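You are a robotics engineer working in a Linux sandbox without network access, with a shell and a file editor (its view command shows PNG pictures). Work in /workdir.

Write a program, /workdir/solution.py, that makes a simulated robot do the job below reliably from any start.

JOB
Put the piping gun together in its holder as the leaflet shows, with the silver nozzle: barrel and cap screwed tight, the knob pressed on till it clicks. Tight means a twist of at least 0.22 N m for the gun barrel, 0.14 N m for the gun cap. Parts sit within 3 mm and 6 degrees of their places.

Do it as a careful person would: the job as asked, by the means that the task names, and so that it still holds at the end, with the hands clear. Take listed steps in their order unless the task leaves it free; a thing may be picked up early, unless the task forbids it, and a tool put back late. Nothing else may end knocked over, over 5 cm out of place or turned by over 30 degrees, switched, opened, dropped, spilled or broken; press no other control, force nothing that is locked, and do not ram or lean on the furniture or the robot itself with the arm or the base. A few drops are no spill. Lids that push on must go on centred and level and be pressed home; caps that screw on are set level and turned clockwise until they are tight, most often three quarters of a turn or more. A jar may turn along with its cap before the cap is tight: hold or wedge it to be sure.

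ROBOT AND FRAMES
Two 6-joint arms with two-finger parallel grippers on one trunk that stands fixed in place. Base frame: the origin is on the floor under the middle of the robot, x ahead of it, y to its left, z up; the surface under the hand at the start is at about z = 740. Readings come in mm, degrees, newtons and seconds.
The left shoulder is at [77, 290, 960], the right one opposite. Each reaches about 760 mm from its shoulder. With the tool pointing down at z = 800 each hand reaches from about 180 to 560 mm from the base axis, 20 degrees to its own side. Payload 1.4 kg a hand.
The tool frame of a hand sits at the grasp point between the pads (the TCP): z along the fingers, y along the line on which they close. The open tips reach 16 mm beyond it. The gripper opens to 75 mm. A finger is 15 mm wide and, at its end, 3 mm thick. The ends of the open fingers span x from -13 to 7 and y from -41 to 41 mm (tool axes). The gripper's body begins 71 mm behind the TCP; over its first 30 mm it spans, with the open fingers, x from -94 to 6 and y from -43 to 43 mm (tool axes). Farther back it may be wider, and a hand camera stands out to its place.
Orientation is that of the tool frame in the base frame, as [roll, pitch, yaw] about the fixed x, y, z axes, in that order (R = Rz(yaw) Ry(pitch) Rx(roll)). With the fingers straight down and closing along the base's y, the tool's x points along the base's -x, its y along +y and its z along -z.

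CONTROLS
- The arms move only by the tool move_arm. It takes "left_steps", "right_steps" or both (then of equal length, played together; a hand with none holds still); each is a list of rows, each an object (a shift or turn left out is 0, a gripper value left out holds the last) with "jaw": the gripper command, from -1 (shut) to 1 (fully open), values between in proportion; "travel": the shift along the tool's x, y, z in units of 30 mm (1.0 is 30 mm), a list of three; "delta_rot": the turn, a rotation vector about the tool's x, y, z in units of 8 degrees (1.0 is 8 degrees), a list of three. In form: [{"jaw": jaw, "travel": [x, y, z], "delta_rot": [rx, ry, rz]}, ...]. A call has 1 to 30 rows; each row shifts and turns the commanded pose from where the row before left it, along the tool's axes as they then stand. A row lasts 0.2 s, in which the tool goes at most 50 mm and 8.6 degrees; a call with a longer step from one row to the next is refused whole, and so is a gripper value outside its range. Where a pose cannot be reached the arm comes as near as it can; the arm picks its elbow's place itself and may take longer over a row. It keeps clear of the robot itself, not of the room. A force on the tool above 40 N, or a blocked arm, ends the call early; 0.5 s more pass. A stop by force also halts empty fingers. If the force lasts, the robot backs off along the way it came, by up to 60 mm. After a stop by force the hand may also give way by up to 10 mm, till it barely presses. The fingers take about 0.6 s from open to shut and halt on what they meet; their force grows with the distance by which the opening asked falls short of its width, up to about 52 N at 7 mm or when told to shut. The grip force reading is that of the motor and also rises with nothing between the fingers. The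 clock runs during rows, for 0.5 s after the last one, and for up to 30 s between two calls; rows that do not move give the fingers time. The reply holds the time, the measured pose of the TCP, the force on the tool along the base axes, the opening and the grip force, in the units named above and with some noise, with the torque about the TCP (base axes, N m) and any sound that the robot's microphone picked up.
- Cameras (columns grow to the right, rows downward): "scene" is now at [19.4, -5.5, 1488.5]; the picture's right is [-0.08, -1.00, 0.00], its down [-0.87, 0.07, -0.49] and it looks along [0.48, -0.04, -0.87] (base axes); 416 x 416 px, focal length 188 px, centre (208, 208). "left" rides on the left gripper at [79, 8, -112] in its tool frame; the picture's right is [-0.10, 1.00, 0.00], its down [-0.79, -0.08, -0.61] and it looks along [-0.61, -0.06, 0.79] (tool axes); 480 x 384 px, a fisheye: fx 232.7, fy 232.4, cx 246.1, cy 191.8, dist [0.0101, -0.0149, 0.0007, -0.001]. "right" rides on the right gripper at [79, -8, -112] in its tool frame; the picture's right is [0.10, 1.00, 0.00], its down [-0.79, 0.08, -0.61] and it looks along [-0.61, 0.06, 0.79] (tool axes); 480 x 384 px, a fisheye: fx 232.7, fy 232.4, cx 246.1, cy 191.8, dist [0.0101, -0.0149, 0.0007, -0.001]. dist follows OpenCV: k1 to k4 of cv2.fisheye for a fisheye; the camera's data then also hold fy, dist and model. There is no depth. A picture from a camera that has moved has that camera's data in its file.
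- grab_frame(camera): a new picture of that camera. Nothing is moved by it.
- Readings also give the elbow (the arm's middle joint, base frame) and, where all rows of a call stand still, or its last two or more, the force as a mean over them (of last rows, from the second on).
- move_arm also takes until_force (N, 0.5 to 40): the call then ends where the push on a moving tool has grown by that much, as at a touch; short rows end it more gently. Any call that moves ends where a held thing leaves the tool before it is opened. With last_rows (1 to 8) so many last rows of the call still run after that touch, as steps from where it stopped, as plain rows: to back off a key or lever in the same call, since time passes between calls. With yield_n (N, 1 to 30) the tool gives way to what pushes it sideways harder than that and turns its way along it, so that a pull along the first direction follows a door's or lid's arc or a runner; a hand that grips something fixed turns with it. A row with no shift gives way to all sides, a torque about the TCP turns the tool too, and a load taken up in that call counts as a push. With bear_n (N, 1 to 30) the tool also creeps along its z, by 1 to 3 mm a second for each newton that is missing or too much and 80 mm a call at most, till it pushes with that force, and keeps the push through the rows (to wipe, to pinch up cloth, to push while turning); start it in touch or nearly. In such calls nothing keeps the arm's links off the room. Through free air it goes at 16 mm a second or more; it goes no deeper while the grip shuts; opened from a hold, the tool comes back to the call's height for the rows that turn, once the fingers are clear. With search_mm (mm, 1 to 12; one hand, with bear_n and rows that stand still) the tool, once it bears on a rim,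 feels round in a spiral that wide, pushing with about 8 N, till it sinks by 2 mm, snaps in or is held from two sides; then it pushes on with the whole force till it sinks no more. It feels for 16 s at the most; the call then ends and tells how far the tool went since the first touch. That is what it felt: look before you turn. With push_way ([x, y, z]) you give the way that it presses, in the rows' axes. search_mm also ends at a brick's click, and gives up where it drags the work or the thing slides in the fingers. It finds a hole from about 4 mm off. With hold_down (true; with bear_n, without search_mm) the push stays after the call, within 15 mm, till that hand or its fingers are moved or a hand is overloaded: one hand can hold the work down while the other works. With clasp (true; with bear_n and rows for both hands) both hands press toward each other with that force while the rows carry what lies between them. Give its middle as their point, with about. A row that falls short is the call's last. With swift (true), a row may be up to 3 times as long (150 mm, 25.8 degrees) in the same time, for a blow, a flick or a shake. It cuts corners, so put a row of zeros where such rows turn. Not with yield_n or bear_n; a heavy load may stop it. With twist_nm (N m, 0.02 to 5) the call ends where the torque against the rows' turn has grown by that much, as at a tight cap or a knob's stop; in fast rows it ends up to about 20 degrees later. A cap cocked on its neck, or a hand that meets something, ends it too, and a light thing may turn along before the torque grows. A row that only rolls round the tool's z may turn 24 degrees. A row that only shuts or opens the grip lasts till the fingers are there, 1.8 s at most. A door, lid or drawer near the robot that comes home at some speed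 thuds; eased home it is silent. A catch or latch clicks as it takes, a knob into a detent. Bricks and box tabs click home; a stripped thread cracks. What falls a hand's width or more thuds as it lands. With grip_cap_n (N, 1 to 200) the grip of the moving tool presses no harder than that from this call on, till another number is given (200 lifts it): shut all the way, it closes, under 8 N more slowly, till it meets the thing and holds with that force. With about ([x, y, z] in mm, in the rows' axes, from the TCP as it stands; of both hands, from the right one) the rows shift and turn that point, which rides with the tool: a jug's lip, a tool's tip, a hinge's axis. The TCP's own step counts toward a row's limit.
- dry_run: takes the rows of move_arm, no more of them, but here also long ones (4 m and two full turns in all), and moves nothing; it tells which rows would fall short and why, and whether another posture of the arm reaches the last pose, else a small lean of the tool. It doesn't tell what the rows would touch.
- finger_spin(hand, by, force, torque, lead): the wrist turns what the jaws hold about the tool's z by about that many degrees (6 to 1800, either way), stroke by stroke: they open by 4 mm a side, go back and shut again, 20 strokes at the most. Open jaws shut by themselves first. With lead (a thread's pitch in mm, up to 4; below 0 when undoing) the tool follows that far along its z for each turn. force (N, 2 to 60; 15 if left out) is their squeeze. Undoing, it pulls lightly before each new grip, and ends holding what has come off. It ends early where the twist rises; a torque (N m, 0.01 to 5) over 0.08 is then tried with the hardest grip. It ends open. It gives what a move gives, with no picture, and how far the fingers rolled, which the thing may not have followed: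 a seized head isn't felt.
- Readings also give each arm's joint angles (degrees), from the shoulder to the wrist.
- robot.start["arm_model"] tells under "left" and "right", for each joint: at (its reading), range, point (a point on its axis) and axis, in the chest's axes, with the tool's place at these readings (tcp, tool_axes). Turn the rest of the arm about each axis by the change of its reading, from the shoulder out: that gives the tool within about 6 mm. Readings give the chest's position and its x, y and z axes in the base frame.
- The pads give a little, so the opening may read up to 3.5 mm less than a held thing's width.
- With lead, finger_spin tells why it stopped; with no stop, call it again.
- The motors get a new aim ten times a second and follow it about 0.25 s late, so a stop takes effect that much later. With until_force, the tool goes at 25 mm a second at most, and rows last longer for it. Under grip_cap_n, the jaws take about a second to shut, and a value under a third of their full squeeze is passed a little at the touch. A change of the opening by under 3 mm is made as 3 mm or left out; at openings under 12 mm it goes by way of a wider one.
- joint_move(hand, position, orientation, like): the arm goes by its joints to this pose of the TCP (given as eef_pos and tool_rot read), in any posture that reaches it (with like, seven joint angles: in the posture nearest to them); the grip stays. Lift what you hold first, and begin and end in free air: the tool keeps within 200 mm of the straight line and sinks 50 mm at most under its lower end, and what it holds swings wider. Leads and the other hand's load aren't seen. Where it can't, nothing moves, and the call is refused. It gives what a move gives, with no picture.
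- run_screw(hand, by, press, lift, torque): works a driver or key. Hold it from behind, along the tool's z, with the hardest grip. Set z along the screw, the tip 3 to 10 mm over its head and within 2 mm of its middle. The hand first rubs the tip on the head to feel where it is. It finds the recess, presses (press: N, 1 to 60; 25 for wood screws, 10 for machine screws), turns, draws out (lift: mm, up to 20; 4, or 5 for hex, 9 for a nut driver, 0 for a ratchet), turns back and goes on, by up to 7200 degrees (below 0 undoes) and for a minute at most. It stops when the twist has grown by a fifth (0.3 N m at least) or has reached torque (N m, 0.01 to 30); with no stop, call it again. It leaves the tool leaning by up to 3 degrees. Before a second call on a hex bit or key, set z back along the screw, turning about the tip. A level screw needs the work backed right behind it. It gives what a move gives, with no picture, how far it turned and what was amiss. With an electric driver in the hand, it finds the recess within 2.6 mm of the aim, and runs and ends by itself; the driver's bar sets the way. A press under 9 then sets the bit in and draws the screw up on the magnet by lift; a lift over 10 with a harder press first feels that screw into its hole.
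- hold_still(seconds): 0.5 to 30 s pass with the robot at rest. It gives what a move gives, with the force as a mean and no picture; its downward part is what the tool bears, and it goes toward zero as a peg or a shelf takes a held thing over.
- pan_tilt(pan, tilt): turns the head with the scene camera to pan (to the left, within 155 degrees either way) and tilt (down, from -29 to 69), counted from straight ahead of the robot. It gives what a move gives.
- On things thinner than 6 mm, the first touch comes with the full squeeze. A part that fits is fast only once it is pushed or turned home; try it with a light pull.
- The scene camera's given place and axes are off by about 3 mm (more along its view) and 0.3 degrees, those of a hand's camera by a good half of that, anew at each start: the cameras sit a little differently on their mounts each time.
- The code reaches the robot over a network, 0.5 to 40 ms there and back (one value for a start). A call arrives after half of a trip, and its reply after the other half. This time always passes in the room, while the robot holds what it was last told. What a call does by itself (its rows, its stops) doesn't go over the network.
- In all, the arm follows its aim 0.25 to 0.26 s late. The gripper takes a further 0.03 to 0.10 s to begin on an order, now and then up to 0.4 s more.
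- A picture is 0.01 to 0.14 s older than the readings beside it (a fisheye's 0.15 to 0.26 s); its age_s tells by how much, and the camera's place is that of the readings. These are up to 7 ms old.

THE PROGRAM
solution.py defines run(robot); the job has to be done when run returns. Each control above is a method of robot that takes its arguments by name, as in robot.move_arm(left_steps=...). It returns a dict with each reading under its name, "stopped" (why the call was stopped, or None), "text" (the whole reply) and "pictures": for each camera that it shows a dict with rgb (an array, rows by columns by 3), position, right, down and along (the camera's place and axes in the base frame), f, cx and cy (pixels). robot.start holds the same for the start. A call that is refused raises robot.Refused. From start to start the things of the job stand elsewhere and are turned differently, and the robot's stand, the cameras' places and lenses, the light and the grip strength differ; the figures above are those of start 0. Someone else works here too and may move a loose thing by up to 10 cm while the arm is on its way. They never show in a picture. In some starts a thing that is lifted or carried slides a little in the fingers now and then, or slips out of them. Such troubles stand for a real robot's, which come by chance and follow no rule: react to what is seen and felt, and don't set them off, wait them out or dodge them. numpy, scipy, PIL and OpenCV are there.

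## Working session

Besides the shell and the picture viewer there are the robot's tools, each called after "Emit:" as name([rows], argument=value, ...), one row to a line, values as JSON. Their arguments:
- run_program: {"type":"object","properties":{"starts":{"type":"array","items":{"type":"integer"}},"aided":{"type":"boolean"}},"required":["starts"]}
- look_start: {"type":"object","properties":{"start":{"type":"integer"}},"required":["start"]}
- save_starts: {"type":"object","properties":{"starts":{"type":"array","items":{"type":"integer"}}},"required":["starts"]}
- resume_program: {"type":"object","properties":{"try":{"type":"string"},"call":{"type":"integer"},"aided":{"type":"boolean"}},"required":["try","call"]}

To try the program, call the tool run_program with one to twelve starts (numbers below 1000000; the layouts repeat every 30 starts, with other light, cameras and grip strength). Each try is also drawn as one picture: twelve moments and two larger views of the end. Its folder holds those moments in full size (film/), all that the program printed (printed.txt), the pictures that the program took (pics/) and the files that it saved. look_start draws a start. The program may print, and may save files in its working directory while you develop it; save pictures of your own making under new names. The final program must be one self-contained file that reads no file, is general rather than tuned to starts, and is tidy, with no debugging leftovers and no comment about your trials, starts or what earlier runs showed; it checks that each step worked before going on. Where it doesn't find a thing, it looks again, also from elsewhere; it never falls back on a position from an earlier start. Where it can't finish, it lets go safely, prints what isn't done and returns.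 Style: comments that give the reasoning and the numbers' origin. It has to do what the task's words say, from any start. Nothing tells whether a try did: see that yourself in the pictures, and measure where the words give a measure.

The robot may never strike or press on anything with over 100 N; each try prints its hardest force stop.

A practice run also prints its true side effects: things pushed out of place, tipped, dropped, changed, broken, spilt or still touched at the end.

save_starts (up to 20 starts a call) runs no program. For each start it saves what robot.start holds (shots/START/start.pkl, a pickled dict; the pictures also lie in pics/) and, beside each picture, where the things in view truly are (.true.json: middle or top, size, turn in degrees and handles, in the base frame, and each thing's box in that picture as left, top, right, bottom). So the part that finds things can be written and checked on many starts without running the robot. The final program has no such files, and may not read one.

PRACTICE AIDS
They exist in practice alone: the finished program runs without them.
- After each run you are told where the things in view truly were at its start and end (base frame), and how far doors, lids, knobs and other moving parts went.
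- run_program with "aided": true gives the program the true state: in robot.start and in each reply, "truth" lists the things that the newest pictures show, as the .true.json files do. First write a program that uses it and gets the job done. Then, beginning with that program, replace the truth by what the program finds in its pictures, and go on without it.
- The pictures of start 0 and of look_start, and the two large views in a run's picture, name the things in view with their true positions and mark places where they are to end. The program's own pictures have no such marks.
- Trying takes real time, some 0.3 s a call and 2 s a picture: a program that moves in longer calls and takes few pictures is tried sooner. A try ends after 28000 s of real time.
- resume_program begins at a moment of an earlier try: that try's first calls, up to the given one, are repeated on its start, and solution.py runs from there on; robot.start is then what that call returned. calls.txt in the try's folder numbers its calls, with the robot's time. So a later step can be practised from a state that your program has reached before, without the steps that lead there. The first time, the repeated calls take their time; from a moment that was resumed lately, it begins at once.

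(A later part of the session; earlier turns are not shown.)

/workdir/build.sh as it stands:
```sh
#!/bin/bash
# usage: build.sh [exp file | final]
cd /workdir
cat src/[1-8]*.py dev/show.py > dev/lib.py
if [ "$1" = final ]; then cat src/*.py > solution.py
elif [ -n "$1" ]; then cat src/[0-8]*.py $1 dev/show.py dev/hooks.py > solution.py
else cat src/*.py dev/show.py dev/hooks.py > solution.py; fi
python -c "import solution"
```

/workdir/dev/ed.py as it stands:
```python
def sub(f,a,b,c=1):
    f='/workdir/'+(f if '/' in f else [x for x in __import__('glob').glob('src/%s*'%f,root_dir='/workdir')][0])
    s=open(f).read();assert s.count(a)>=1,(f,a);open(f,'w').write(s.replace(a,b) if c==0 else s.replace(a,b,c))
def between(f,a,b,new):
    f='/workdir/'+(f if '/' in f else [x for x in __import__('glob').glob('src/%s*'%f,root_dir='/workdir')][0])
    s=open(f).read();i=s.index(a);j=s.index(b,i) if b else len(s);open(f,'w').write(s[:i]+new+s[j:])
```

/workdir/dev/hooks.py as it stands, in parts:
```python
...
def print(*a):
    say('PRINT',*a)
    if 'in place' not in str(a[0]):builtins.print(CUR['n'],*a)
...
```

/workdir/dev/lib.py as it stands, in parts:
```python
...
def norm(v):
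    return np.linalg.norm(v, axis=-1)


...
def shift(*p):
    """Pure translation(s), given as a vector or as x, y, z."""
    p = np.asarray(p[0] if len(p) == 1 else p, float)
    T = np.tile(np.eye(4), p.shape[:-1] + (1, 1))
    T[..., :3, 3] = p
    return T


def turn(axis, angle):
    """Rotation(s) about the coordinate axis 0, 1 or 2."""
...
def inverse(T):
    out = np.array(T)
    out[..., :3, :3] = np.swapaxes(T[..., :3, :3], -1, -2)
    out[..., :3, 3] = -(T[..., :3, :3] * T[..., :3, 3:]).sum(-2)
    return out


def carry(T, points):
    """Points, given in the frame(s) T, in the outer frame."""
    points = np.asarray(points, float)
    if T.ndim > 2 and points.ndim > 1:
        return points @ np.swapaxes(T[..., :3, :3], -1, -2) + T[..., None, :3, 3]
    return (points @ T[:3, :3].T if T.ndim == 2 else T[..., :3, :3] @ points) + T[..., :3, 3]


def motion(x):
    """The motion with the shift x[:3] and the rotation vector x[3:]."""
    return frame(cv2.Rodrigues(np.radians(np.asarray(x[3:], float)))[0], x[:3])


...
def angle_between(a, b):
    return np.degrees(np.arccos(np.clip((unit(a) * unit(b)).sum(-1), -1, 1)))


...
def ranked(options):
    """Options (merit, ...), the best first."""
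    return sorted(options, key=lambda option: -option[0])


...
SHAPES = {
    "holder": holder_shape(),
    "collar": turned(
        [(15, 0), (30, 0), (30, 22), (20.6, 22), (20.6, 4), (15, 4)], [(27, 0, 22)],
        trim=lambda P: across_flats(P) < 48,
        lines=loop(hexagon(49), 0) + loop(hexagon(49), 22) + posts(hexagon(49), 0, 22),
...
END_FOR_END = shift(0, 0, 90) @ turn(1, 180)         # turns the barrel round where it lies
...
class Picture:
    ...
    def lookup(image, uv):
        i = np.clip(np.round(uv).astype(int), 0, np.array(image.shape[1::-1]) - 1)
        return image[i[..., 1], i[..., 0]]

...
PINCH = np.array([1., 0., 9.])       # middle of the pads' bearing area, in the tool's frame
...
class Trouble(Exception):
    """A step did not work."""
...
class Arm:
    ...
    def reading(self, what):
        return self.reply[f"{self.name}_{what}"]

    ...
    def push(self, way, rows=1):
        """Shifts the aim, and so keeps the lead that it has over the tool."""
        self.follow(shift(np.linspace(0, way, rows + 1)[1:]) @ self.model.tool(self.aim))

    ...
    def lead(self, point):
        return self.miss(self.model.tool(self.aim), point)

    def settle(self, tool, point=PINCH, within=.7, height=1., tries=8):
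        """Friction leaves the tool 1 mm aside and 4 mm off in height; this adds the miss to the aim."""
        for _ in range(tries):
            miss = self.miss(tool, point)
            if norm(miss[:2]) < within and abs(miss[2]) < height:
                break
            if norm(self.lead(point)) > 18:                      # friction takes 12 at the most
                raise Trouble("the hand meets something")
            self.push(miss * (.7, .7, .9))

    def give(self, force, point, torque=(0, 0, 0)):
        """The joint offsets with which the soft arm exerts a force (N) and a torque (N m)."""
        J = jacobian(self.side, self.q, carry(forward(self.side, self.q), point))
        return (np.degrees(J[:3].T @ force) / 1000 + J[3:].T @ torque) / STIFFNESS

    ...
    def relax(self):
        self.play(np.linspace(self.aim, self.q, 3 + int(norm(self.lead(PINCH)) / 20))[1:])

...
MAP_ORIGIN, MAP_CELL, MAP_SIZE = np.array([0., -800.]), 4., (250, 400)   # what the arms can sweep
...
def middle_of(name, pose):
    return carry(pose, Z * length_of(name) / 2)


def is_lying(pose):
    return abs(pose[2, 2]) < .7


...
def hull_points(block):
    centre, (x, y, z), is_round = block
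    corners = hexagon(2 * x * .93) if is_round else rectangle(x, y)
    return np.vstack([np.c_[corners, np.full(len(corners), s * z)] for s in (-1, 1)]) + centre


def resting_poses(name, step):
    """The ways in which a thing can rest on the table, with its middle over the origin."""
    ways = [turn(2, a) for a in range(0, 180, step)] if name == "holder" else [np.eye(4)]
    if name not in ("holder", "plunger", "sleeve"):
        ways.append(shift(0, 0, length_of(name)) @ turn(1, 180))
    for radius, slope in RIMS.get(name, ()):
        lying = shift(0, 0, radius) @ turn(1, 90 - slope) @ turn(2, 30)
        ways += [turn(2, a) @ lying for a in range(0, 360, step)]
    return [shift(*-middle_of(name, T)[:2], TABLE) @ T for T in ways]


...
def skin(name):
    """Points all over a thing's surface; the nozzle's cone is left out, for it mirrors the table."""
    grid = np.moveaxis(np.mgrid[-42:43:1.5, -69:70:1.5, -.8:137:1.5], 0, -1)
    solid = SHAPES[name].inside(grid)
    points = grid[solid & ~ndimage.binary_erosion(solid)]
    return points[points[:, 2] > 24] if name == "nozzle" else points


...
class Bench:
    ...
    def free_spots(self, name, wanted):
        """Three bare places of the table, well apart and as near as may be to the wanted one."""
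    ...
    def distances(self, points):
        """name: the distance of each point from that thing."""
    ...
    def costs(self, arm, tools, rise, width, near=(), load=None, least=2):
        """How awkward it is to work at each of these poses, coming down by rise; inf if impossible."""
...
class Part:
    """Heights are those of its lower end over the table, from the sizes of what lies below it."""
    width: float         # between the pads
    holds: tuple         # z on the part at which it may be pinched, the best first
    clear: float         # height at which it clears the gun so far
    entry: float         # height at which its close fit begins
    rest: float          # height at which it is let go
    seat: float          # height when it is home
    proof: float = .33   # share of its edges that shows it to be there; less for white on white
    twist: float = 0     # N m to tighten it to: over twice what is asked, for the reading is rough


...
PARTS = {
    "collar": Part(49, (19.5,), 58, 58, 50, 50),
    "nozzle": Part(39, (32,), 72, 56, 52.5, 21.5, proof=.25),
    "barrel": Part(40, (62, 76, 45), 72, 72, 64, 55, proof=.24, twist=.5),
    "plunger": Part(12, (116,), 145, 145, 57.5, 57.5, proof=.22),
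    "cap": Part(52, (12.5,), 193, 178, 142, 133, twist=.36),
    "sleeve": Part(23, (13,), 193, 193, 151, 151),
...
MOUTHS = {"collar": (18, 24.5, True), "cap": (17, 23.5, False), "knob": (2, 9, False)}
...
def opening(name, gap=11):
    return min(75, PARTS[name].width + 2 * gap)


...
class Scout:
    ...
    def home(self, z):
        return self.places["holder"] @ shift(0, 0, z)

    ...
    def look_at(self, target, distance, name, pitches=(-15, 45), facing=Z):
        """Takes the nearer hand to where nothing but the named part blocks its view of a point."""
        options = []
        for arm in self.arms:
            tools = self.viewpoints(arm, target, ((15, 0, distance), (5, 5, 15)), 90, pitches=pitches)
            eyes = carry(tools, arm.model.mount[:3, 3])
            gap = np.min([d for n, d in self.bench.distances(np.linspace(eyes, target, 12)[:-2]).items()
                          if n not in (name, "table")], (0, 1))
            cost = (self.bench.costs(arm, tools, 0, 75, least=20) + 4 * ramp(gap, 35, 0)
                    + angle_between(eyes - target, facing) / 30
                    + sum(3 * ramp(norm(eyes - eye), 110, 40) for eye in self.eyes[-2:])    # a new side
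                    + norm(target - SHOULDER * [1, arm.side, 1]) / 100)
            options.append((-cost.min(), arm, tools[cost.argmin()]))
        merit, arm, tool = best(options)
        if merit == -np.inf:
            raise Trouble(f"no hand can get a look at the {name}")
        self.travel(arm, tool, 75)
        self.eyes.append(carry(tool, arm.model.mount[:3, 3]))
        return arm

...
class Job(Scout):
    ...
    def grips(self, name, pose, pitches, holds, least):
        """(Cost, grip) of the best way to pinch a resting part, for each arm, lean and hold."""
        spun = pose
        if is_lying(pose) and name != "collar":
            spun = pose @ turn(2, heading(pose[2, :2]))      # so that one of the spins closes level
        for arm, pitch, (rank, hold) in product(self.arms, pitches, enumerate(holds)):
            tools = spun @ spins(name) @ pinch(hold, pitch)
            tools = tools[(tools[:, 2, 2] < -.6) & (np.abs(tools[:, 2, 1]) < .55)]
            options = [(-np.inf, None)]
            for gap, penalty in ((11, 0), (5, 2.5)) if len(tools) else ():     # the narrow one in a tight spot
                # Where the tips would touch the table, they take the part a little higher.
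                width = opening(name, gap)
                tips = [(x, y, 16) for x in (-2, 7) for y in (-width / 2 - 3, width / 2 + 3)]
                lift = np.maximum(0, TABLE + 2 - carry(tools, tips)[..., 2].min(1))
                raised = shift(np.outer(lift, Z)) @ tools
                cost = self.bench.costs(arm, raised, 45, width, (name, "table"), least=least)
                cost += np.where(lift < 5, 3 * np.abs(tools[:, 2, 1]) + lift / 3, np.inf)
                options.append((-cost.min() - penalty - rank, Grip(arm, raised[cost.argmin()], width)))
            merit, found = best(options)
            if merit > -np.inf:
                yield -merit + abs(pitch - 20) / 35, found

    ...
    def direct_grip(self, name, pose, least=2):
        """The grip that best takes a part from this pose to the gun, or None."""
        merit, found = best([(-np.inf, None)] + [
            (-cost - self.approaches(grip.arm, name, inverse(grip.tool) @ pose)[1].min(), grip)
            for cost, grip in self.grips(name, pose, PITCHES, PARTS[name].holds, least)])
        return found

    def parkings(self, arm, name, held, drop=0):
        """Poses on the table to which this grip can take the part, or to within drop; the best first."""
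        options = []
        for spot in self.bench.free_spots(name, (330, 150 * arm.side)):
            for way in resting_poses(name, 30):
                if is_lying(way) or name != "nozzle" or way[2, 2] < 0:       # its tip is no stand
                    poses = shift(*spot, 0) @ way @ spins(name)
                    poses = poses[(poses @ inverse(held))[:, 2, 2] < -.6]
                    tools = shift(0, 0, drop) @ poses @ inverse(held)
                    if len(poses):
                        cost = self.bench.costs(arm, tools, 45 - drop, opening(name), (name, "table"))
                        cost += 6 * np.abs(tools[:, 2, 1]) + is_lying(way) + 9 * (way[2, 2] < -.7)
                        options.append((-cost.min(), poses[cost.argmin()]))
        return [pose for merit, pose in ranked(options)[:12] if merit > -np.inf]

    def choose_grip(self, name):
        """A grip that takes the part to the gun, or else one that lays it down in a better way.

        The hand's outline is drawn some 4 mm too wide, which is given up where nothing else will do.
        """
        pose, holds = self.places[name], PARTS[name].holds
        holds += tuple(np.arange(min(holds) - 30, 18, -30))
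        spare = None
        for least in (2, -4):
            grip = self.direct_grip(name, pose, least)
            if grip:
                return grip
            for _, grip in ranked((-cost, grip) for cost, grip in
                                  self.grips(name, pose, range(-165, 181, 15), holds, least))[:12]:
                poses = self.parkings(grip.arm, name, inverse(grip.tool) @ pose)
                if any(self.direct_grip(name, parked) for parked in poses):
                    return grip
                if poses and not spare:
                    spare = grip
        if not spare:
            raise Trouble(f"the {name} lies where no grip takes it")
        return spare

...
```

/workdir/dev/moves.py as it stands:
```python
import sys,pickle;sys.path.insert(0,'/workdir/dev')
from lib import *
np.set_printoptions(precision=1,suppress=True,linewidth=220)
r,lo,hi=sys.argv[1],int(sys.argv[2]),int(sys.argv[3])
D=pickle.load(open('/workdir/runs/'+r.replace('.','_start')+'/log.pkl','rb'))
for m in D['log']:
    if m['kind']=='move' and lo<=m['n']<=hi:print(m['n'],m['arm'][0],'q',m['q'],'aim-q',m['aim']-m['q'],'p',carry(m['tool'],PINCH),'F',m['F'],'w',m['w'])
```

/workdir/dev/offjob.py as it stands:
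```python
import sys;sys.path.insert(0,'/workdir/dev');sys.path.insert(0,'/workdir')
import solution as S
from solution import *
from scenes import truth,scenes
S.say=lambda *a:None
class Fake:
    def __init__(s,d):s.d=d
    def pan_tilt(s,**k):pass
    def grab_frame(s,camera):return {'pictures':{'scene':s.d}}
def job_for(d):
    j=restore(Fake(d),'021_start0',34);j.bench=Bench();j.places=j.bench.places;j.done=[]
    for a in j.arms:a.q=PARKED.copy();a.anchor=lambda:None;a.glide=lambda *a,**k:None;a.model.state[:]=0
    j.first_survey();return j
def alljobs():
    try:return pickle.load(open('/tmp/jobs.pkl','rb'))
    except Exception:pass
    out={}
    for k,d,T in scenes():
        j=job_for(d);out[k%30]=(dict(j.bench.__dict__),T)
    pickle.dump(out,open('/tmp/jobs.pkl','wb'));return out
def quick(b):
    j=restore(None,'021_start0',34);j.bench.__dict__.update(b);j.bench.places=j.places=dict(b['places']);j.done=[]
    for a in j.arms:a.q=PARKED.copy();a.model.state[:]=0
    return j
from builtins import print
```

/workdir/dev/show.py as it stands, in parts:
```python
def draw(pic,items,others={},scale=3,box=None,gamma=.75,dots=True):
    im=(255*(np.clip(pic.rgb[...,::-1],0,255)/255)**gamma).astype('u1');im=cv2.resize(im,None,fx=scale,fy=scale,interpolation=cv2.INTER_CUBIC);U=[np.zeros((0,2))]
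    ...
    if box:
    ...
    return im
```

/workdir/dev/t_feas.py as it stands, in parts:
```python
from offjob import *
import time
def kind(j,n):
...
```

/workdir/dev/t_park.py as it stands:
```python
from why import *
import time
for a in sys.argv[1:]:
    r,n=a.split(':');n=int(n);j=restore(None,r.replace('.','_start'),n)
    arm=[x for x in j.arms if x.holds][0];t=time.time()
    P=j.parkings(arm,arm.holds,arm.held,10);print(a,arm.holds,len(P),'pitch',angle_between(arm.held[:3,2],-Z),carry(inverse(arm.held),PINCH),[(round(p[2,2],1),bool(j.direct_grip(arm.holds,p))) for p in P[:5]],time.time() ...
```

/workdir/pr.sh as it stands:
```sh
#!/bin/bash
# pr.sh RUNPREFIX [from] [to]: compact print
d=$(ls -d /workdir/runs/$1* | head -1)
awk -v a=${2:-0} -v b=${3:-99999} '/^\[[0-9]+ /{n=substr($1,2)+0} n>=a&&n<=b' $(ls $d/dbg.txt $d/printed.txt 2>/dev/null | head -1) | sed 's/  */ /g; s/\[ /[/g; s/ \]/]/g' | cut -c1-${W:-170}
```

```bash
cd /workdir && W=160 ./pr.sh 027_start63 800 835 | grep -v '^\[[0-9 ]*\] \. ' | tail -30; python dev/moves.py 027.63 816 830; cd dev; python why.py 027.63:822
```

```text
[801 1083] > add knob
[801 1083] SNAP 
[801 1083] > find knob
[801 1083] > survey
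[804 1089] > inspect knob
[807 1094] around 0.87 overlap 0.97
[807 1094] recognise knob [337.9 158.9 757.8] tilt 90 head -25 truth [338.0, 157.0, 757.0] yaw 64.0 tilt 90
[810 1102] recognise knob None truth [338.0, 157.0, 757.0] yaw 64.0 tilt 90
[813 1107] around 0.76 overlap 0.97
[813 1107] recognise knob [338.8 158.9 757.5] tilt 90 head -25 truth [338.0, 157.0, 757.0] yaw 64.0 tilt 90
[813 1107] < inspect True
[813 1107] > pick knob
[816 1111] fit knob 0.44 d [-0.28 1.02 -0.98 1.06 -0.63 -0.] mid [338.1 159.7 758.2] tilt 89.8 [338.0, 157.0, 757.0] yaw 64.0 tilt 90
[819 1114] fit knob 0.38 d [-0.45 0.32 -0.22 1.42 -0.89 -0.] mid [337.8 159.6 758.8] tilt 89.7 [338.0, 157.0, 757.0] yaw 64.0 tilt 90
[832 1125] fit knob 0.46 d [-0.41 0.38 -0.28 0.29 1.12 -0.03] mid [338.2 160.5 795.] tilt 91.2 [338.0, 158.0, 795.0] yaw 65.0 tilt 91
[832 1125] load knob moved [0.3 0.2 7.3 -0. 1.1 -0.3] SLID
[832 1125] > put_on left
817 l q [ 28.   30.8 110.6  36.5  90.8   3.1] aim-q [-0.2  0.8  0.1 -0.4 -0.1 -0.2] p [342.5 156.7 780.8] F [-0.1, -1.0, 1.2] w 43.9
820 l q [ 28.   32.7 111.5  33.7  90.8   3. ] aim-q [-0.1  1.7  0.7 -1.8 -0.1 -0.1] p [342.2 157.4 766.8] F [-0.4, 0.6, 6.8] w 43.9
821 l q [ 27.9  32.7 111.6  33.5  90.8   3. ] aim-q [-0.   2.6  1.2 -3.2 -0.1 -0. ] p [342.2 157.6 766.3] F [-0.5, 0.0, 11.4] w 43.9
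822 l q [ 27.9  32.8 111.6  33.4  90.8   3. ] aim-q [ 0.   3.4  1.6 -4.4 -0.1  0. ] p [342.2 157.7 765.6] F [0.9, -1.2, 16.5] w 43.9
823 l q [ 27.9  32.9 111.6  33.4  90.8   3.1] aim-q [ 0.1  4.2  2.  -5.7 -0.1 -0.1] p [342.1 157.6 765.4] F [-0.1, -1.6, 20.1] w 43.9
824 l q [ 27.9  32.9 111.7  33.3  90.9   3.1] aim-q [ 0.1  5.   2.4 -6.8 -0.2 -0. ] p [342.2 157.9 764.9] F [-0.7, -1.8, 23.1] w 43.7
825 l q [ 28.1  33.  111.9  33.   91.1   3.4] aim-q [ 0.1  5.8  2.5 -7.6 -0.4 -0.3] p [341.9 157.7 764.1] F [-0.6, -1.9, 26.2] w 43.7
826 l q [ 28.2  33.  111.9  33.   91.2   3.5] aim-q [ 0.   6.4  2.7 -8.5 -0.5 -0.2] p [341.7 157.4 763.7] F [-0.9, -2.5, 27.5] w 43.7
827 l q [ 28.2  33.  112.   32.8  91.2   3.5] aim-q [ 0.   7.1  2.9 -9.3 -0.5 -0.2] p [341.5 157.5 763.4] F [-2.1, -2.6, 30.0] w 43.7
828 l q [ 28.4  33.4 112.   32.7  91.3   3.7] aim-q [-0.2  7.4  3.  -9.9 -0.6 -0.5] p [340.2 156.7 761.4] F [-1.8, -2.1, 31.8] w 43.7
829 l q [ 28.6  33.5 111.9  32.7  92.2   3.7] aim-q [-0.4  7.3  3.1 -9.9 -1.5 -0.5] p [341.5 158.  761. ] F [-1.0, -1.8, 31.8] w 31.7
830 l q [ 28.6  28.  108.7  41.5  92.4   3.5] aim-q [-0.1 -0.6  0.3 -0.  -0.2  0.1] p [342.  157.9 804.1] F [1.9, -1.5, -0.9] w 31.5
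027.63:822 [ 28.  33. 112.  33.  91.   3.] [0.9, -1.2, 16.5]
  -6 0 [-14.  25.  -6.   6.] [366. 174. 781.]
  -6 0 [ 1. 25. -6.  6.] [353. 180. 781.]
  4 knob [ -1. -23.  15.   2.] [334. 136. 760.]
  5 knob [  3. -24.   6.   4.] [330. 137. 769.]
  9 cap [-78. -27. -87.  18.] [401. 100. 863.]
  12 barrel [-78. -32. -68.  14.] [399.  95. 844.]
  12 barrel [-84. -28. -72.  17.] [406.  96. 848.]
  tool z [0.01, -0.0, -1.0] x [-0.9, 0.43, -0.01] elbow [ 210.  226. 1181.] wrist [ 380.  139. 1015.] [381. 139. 941.]
```

```bash
cd /workdir && PYTHONPATH=dev python - <<'E'
from ed import *
between('50','    def settle(self','    def give(self','''    def settle(self, tool, within, height, tries=8):
        """Friction leaves the pads 1 mm aside and 4 mm off in height; this adds the miss to the aim."""
        for _ in range(tries):
            miss = self.miss(tool, PINCH)
            if norm(miss[:2]) < within and abs(miss[2]) < height:
                return
            # Friction alone shows as 3 N upward, and takes a lead of 13 mm, at the most.
            if self.reading("contact_force")[2] > 4.5 or norm(self.lead(PINCH)) > 18:
                if norm(miss) > 5:
                    raise Trouble("the hand meets something")
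                return self.relax()
            self.push(miss * (.7, .7, .9))

''')
sub('80','tools = tools[(tools[:, 2, 2] < -.6) & (np.abs(tools[:, 2, 1]) < .55)]','tools = tools[(tools[:, 2, 2] < -.45) & (np.abs(tools[:, 2, 1]) < .55)]')
sub('80','[:, 2, 2] < -.6]','[:, 2, 2] < -.45]')
E
grep -n "settle(" src/*.py; ./build.sh && cd dev && python t_park.py 027.62:863 027.64:245 && cat > t_feas2.py <<'E'
from t_feas import *
from collections import Counter
seed=int(sys.argv[1]);mode=sys.argv[2];rng=np.random.default_rng(seed);C=Counter();J=alljobs()
for k,(b,T) in sorted(J.items()):
    j=quick(b)
    for n in PARTS:
        w0=j.places.pop(n)
        for rep in range(int(sys.argv[3])):
            for _ in range(50):
                if mode=='move':
                    a=rng.uniform(0,360);d=turn(2,a)[:3,0]*rng.uniform(30,100);m=middle_of(n,w0)
                    w=shift(m+d)@turn(2,rng.uniform(-25,25)*(n=='barrel'))@shift(-m)@w0
                    if n=='barrel' and rng.random()<.5:w=w@END_FOR_END
                else:
                    m=middle_of(n,w0);h=j.home(0)[:3,3];p=(m+(h-m)*rng.uniform(0,1)+rng.normal(0,35,3))*(1,1,0)
                    ways=resting_poses(n,10);ly=[x for x in ways if is_lying(x)];st=[x for x in ways if not is_lying(x)]
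                    ways=ly if rng.random()<.6 or n in('barrel','plunger','nozzle') else st;w=shift(p)@ways[rng.integers(len(ways))]
                P=carry(w,np.vstack([hull_points(bl) for bl in SHAPES[n].blocks]+[skin(n)[::40]]))
                ds=j.bench.distances(P);ds['plinth']=ds['plinth']+10
                if min(v.min() for kk,v in ds.items() if kk!='table')>2 and Picture.lookup(b['open_cells'],(P[:,1::-1]-MAP_ORIGIN[::-1])/MAP_CELL).all():break
            else:continue
            j.places[n]=w;g,s=kind(j,n);C[n,s]+=1
            if s.startswith(('NONE','SPARE')):
                ds={kk:v.min() for kk,v in j.bench.distances(P).items() if kk not in(n,'table')};near=sorted(ds,key=ds.get)[:2]
                print(k,n,s,middle_of(n,w).round(),w[:3,2].round(1),[(x,round(ds[x])) for x in near],flush=True)
            j.places.pop(n)
        j.places[n]=j.home(PARTS[n].seat);j.done.append(n)
for n in PARTS:print(n,{s:c for (m,s),c in C.items() if m==n})
E
(time python t_feas2.py 1 move 3 > /tmp/f1.txt) 2>&1 | grep real & python t_feas2.py 2 drop 2 > /tmp/f2.txt; wait; cat /tmp/f1.txt /tmp/f2.txt
```

```text
src/50_arm.py:200:    def settle(self, tool, within, height, tries=8):
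src/80_job.py:468:        arm.settle(tool, within=1, height=1.2)
src/80_job.py:577:        arm.settle(start, within=1.5, height=2.5, tries=3)
src/80_job.py:608:        arm.settle(tool, within=1, height=1.5)
027.62:863 knob 3 pitch 135.67992815992176 [-10.   4.   9.] [(np.float64(-1.0), False), (np.float64(-1.0), False), (np.float64(-1.0), False)] 0.12169933319091797
027.64:245 barrel 12 pitch 143.383402305099 [-6. -1. 43.] [(np.float64(0.0), True), (np.float64(0.0), True), (np.float64(0.0), True), (np.float64(0.0), True), (np.float64(0.0), True)] 1.8584084510803223
real	2m44.611s
collar {'': 89, 'tight': 1}
nozzle {'': 90}
barrel {'': 84, 'TURN': 5, 'tight': 1}
plunger {'': 90}
cap {'': 90}
sleeve {'': 90}
knob {'': 90}
0 collar NONE [484.  99. 751.] [ 0.  0. -1.] [(0, 11), ('holder', 31)]
1 cap SPARE [ 366. -225.  749.] [ 0.  0. -1.] [('sleeve', 165), ('plinth', 178)]
1 knob SPARE [326. 126. 752.] [ 0.  0. -1.] [('holder', 24), (0, 37)]
2 collar NONE [361. -34. 751.] [ 0.  0. -1.] [('holder', 50), ('sleeve', 84)]
4 collar NONE [339.  48. 751.] [ 0.  0. -1.] [('sleeve', 24), ('holder', 27)]
5 cap SPARE [513.  -9. 749.] [ 0.  0. -1.] [(1, 60), ('holder', 61)]
5 knob SPARE [504. 179. 752.] [ 0.  0. -1.] [(1, 56), (0, 64)]
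7 collar NONE [301. -53. 751.] [ 0.  0. -1.] [('holder', 14), ('nozzle', 26)]
7 collar NONE [296. -50. 751.] [ 0.  0. -1.] [('holder', 20), ('nozzle', 24)]
7 knob SPARE [ 541. -185.  752.] [ 0.  0. -1.] [(1, 68), ('holder', 129)]
8 knob SPARE [ 331. -219.  752.] [ 0.  0. -1.] [('holder', 50), ('collar', 94)]
10 knob SPARE [ 558. -125.  752.] [ 0.  0. -1.] [('holder', 75), (1, 93)]
10 knob SPARE [ 516. -122.  752.] [ 0.  0. -1.] [('holder', 38), ('collar', 78)]
11 collar NONE [333.  73. 751.] [ 0.  0. -1.] [('holder', 42), (0, 62)]
11 cap SPARE [ 573. -154.  749.] [ 0.  0. -1.] [(1, 80), ('sleeve', 92)]
11 knob SPARE [376.  24. 752.] [ 0.  0. -1.] [('holder', 2), ('collar', 36)]
12 collar NONE [330. 210. 751.] [ 0.  0. -1.] [(0, 32), ('barrel', 93)]
12 cap SPARE [547. 109. 749.] [ 0.  0. -1.] [('holder', 46), (0, 82)]
13 cap SPARE [ 432. -172.  749.] [ 0.  0. -1.] [('holder', 10), ('collar', 54)]
14 cap SPARE [559.  34. 749.] [ 0.  0. -1.] [(1, 44), ('holder', 59)]
15 knob SPARE [534.  19. 752.] [ 0.  0. -1.] [('holder', 41), ('collar', 67)]
15 knob SPARE [602.  23. 752.] [ 0.  0. -1.] [(1, 32), ('holder', 109)]
17 sleeve NONE [ 616. -141.  751.] [ 0.8 -0.6  0. ] [('holder', 90), (1, 92)]
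18 collar NONE [245. 220. 751.] [ 0.  0. -1.] [('knob', 21), ('plinth', 56)]
19 collar NONE [272. 117. 751.] [ 0.  0. -1.] [('plinth', 83), (0, 92)]
19 sleeve NONE [519. -50. 751.] [-1.  0.  0.] [('holder', 36), ('collar', 56)]
19 knob SPARE [363. -95. 752.] [ 0.  0. -1.] [('holder', 11), ('collar', 52)]
19 knob SPARE [501.  27. 752.] [ 0.  0. -1.] [('holder', 25), (0, 45)]
21 cap SPARE [ 279. -160.  749.] [ 0.  0. -1.] [('knob', 68), ('sleeve', 89)]
21 knob SPARE [ 336. -231.  752.] [ 0.  0. -1.] [('holder', 89), ('collar', 127)]
23 cap SPARE [ 283. -162.  749.] [ 0.  0. -1.] [('holder', 68), ('knob', 86)]
24 cap SPARE [556. 145. 749.] [ 0.  0. -1.] [('holder', 5), ('collar', 48)]
24 knob SPARE [535.   7. 752.] [ 0.  0. -1.] [('holder', 32), ('collar', 71)]
25 collar NONE [435. -73. 751.] [ 0.  0. -1.] [('holder', 3), ('sleeve', 51)]
26 collar NONE [524. -41. 764.] [ 0.2 -1.   0. ] [('holder', 18), ('barrel', 36)]
26 knob SPARE [345. -85. 752.] [ 0.  0. -1.] [('holder', 35), ('collar', 67)]
27 collar NONE [520.  11. 751.] [ 0.  0. -1.] [('barrel', 11), ('holder', 24)]
27 knob SPARE [ 400. -207.  752.] [ 0.  0. -1.] [('holder', 76), ('collar', 122)]
28 collar NONE [ 307. -102.  751.] [ 0.  0. -1.] [('holder', 10), ('nozzle', 31)]
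29 cap SPARE [415. -12. 749.] [ 0.  0. -1.] [('holder', 21), ('collar', 69)]
29 sleeve NONE [561. 125. 751.] [0.9 0.3 0. ] [(1, 40), ('holder', 123)]
collar {'NONE': 13, '': 34, 'tight': 1, 'TURN': 11, 'TURNtight': 1}
nozzle {'': 55, 'TURN': 2, 'tight': 3}
barrel {'': 53, 'TURN': 6, 'tight': 1}
plunger {'': 39, 'TURN': 21}
cap {'': 46, 'SPARE': 10, 'TURN': 4}
sleeve {'': 47, 'tight': 2, 'TURN': 8, 'NONE': 3}
knob {'': 38, 'TURN': 5, 'SPARE': 15, 'tight': 2}
```

```bash
cd /workdir/dev && cat > t_tmp.py <<'E'
from t_feas import *
J=alljobs()
for k,n,xy in((1,'cap',(366,-225)),(21,'knob',(336,-231)),(17,'sleeve',(616,-141)),(19,'sleeve',(519,-50))):
    j=quick(J[k][0])
    for m in PARTS:
        if m==n:break
        j.places[m]=j.home(PARTS[m].seat);j.done.append(m)
    j.places[n]=w=shift(*xy,0)@resting_poses(n,10)[1 if k!=19 else 19]
    print(n,w[:3,2])
    for c,g in ranked((-c,g) for c,g in j.grips(n,w,range(-165,181,15),PARTS[n].holds,2))[:12]:
        held=inverse(g.tool)@w;P=j.parkings(g.arm,n,held)
        print(' ',round(c,1),g.arm.name,round(angle_between(held[:3,2],-Z)),carry(inverse(held),PINCH).round(1),(inverse(held)[2,0]).round(1),[(float(round(p[2,2],1)),bool(j.direct_grip(n,p))) for p in P[:4]],len(P))
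E
python t_tmp.py
```

```text
cap [ 0.  0. -1.]
  -5.4 right 150 [ 0.  -0.   8.4] -0.5 [(-1.0, False), (-1.0, False), (-1.0, False)] 3
  -5.5 right 165 [ 0.  -0.   8.5] -0.3 [(-1.0, False), (-1.0, False), (-1.0, False)] 3
  -5.7 right 180 [-0.  0.  9.] 0.0 [(-1.0, False), (-1.0, False), (-1.0, False)] 3
  -6.9 right 165 [-0.   0.   7.7] 0.3 [(-1.0, False), (-1.0, False), (-1.0, False)] 3
knob [ 0.  0. -1.]
  -4.5 right 150 [-0.  -0.  13.4] -0.5 [(-1.0, False), (-1.0, False), (-1.0, False)] 3
  -4.7 right 165 [ 0.  -0.  13.5] -0.3 [(-1.0, False), (-1.0, False), (-1.0, False)] 3
  -4.9 right 180 [ 0. -0. 14.] 0.0 [(-1.0, False), (-1.0, False), (-1.0, False)] 3
  -5.9 right 150 [ 0.  -0.  11.9] 0.5 [(-1.0, False), (-1.0, False), (-1.0, False)] 3
  -6.1 right 165 [-0.   0.  12.7] 0.3 [(-1.0, False), (-1.0, False), (-1.0, False)] 3
  -6.4 right 135 [ 0.  -0.  11.8] 0.7 [(-1.0, False), (-1.0, False), (-1.0, False)] 3
  -6.5 left 135 [-0.   0.  11.8] 0.7 [(-1.0, False), (-1.0, False), (-1.0, False)] 3
  -6.8 left 150 [ 0.   0.  11.9] 0.5 [(-1.0, False), (-1.0, False), (-1.0, False)] 3
sleeve [1. 0. 0.]
  -2.9 right 120 [ 0. -0. 13.] -0.9 [(0.0, True), (0.0, True), (0.0, True), (0.0, True)] 12
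  -3.6 right 135 [-0.  0. 13.] -0.7 [(0.0, True), (0.0, True), (0.0, True), (0.0, True)] 12
sleeve [-1.  0.  0.]
```

```bash
cd /workdir && PYTHONPATH=dev python - <<'E'
from ed import *
sub('80','''    twist: float = 0 ''','''    lifts: tuple = ()    # further holds, good only for laying it down in another way
    twist: float = 0 ''')
sub('80','Part(49, (19.5,), 58, 58, 50, 50)','Part(49, (19.5,), 58, 58, 50, 50, lifts=(10,))')
sub('80','proof=.22)','proof=.22, lifts=(85, 55, 25))')
sub('80','193, 178, 142, 133, twist','193, 178, 142, 133, lifts=(7,), twist')
sub('80','''        pose, holds = self.places[name], PARTS[name].holds
        holds += tuple(np.arange(min(holds) - 30, 18, -30))
        spare = None
''','''        pose, holds, spare = self.places[name], PARTS[name].holds + PARTS[name].lifts, None
''')
sub('80','range(-165, 181, 15), holds, least))[:12]','range(-165, 181, 15), holds, least))[:16]')
sub('80','(330, 150 * arm.side)','(400, 170 * arm.side)')
E
./build.sh; cd dev; python t_feas2.py 2 drop 2 > /tmp/f2.txt; cat /tmp/f2.txt
```

```text
0 collar SPARE [484.  99. 751.] [ 0.  0. -1.] [(0, 11), ('holder', 31)]
1 knob SPARE [326. 126. 752.] [ 0.  0. -1.] [('holder', 24), (0, 37)]
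2 collar SPARE [361. -34. 751.] [ 0.  0. -1.] [('holder', 50), ('sleeve', 84)]
4 collar SPARE [339.  48. 751.] [ 0.  0. -1.] [('sleeve', 24), ('holder', 27)]
5 knob SPARE [504. 179. 752.] [ 0.  0. -1.] [(1, 56), (0, 64)]
7 collar SPARE [301. -53. 751.] [ 0.  0. -1.] [('holder', 14), ('nozzle', 26)]
7 collar SPARE [296. -50. 751.] [ 0.  0. -1.] [('holder', 20), ('nozzle', 24)]
7 knob SPARE [ 541. -185.  752.] [ 0.  0. -1.] [(1, 68), ('holder', 129)]
8 knob SPARE [ 331. -219.  752.] [ 0.  0. -1.] [('holder', 50), ('collar', 94)]
10 knob SPARE [ 558. -125.  752.] [ 0.  0. -1.] [('holder', 75), (1, 93)]
10 knob SPARE [ 516. -122.  752.] [ 0.  0. -1.] [('holder', 38), ('collar', 78)]
11 collar SPARE [333.  73. 751.] [ 0.  0. -1.] [('holder', 42), (0, 62)]
11 knob SPARE [376.  24. 752.] [ 0.  0. -1.] [('holder', 2), ('collar', 36)]
12 collar SPARE [330. 210. 751.] [ 0.  0. -1.] [(0, 32), ('barrel', 93)]
15 knob SPARE [534.  19. 752.] [ 0.  0. -1.] [('holder', 41), ('collar', 67)]
15 knob SPARE [602.  23. 752.] [ 0.  0. -1.] [(1, 32), ('holder', 109)]
17 sleeve NONE [ 616. -141.  751.] [ 0.8 -0.6  0. ] [('holder', 90), (1, 92)]
18 collar SPARE [245. 220. 751.] [ 0.  0. -1.] [('knob', 21), ('plinth', 56)]
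19 collar SPARE [272. 117. 751.] [ 0.  0. -1.] [('plinth', 83), (0, 92)]
19 sleeve NONE [519. -50. 751.] [-1.  0.  0.] [('holder', 36), ('collar', 56)]
19 knob SPARE [363. -95. 752.] [ 0.  0. -1.] [('holder', 11), ('collar', 52)]
19 knob SPARE [501.  27. 752.] [ 0.  0. -1.] [('holder', 25), (0, 45)]
21 knob SPARE [ 336. -231.  752.] [ 0.  0. -1.] [('holder', 89), ('collar', 127)]
24 knob SPARE [535.   7. 752.] [ 0.  0. -1.] [('holder', 32), ('collar', 71)]
25 collar SPARE [435. -73. 751.] [ 0.  0. -1.] [('holder', 3), ('sleeve', 51)]
26 collar NONE [524. -41. 764.] [ 0.2 -1.   0. ] [('holder', 18), ('barrel', 36)]
26 knob SPARE [345. -85. 752.] [ 0.  0. -1.] [('holder', 35), ('collar', 67)]
27 collar SPARE [520.  11. 751.] [ 0.  0. -1.] [('barrel', 11), ('holder', 24)]
27 knob SPARE [ 400. -207.  752.] [ 0.  0. -1.] [('holder', 76), ('collar', 122)]
28 collar SPARE [ 307. -102.  751.] [ 0.  0. -1.] [('holder', 10), ('nozzle', 31)]
29 sleeve NONE [561. 125. 751.] [0.9 0.3 0. ] [(1, 40), ('holder', 123)]
collar {'SPARE': 12, '': 34, 'tight': 1, 'TURN': 12, 'NONE': 1}
nozzle {'': 55, 'TURN': 2, 'tight': 3}
barrel {'': 53, 'TURN': 6, 'tight': 1}
plunger {'': 39, 'TURN': 21}
cap {'': 46, 'TURN': 14}
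sleeve {'': 47, 'tight': 2, 'TURN': 8, 'NONE': 3}
knob {'': 38, 'TURN': 5, 'SPARE': 15, 'tight': 2}
```

```bash
cd /workdir && PYTHONPATH=dev python - <<'E'
from ed import *
between('80','        options = []\n        for spot in self.bench.free_spots','    def choose_grip','''        ways = [(way, is_lying(way) + 9 * (way[2, 2] < -.7)) for way in resting_poses(name, 30)
                if name != "nozzle" or way[2, 2] < .7]                       # its tip is no stand
        # Between the camera and the gripper's body the hand cannot quite turn an upturned part on to
        # its side, but from 12 degrees short of that the part falls there by itself.
        ways += [(shift(0, 0, 7) @ motion(np.r_[0, 0, 0, 12 * np.cross(Z, way[:3, 2])]) @ shift(-way[:3, 3]) @ way, 4)
                 for way, _ in ways if is_lying(way) and name in MOUTHS]
        options = []
        for spot, (way, penalty) in product(self.bench.free_spots(name, (400, 170 * arm.side)), ways):
            poses = shift(*spot, 0) @ way @ turn(2, np.arange(0, 360, 10))
            poses = poses[(poses @ inverse(held))[:, 2, 2] < -.45]
            if len(poses):
                tools = shift(0, 0, drop) @ poses @ inverse(held)
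                cost = self.bench.costs(arm, tools, 45 - drop, opening(name), (name, "table"))
                cost += 6 * np.abs(tools[:, 2, 1]) + penalty
                options.append((-cost.min(), poses[cost.argmin()]))
        return [pose for merit, pose in ranked(options)[:12] if merit > -np.inf]

''')
sub('80','(shift(0, 0, 7) @ motion(np.r_[0, 0, 0, 12 * np.cross(Z, way[:3, 2])]) @ shift(-way[:3, 3]) @ way, 4)','(shift(0, 0, 4) @ way @ turn(2, -30) @ turn(1, 12) @ turn(2, 30), 4)')
E
./build.sh; cd dev; python - <<'E'
from t_feas import *
w=resting_poses('knob',30)[2];print(w[:3,2],(w @ turn(2, -30) @ turn(1, 12))[:3,2])
E
python t_feas2.py 2 drop 2 > /tmp/f2.txt; cat /tmp/f2.txt
```

```text
[1. 0. 0.] [ 0.98 -0.   -0.21]
17 sleeve NONE [ 616. -141.  751.] [ 0.8 -0.6  0. ] [('holder', 90), (1, 92)]
19 sleeve NONE [519. -50. 751.] [-1.  0.  0.] [('holder', 36), ('collar', 56)]
26 collar NONE [524. -41. 764.] [ 0.2 -1.   0. ] [('holder', 18), ('barrel', 36)]
29 sleeve NONE [561. 125. 751.] [0.9 0.3 0. ] [(1, 40), ('holder', 123)]
collar {'TURNtight': 3, '': 34, 'tight': 1, 'TURN': 21, 'NONE': 1}
nozzle {'': 55, 'TURN': 2, 'tight': 3}
barrel {'': 53, 'TURN': 6, 'tight': 1}
plunger {'': 39, 'TURN': 21}
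cap {'': 46, 'TURN': 14}
sleeve {'': 47, 'tight': 2, 'TURN': 8, 'NONE': 3}
knob {'': 38, 'TURN': 20, 'tight': 2}
```

```bash
cd /workdir && PYTHONPATH=dev python - <<'E'
from ed import *
sub('60','''def resting_poses(name, step):
    """The ways in which a thing can rest on the table, with its middle over the origin."""''','''def resting_poses(name, step, nod=0):
    """The ways in which a thing can rest on the table, with its middle over the origin.

    With nod, the top of a lying part dips by so many degrees.
    """''')
sub('60','lying = shift(0, 0, radius) @ turn(1, 90 - slope) @ turn(2, 30)','lying = shift(0, 0, radius + nod / 3) @ turn(1, 90 - slope + nod) @ turn(2, 30)')
between('80','        ways += [(shift(0, 0, 4)','        options = []\n        for spot, (way','''        ways += [(way, 4) for way in resting_poses(name, 30, nod=12) if is_lying(way) and name in MOUTHS]
''')
E
./build.sh
```

```text
(no output)
```

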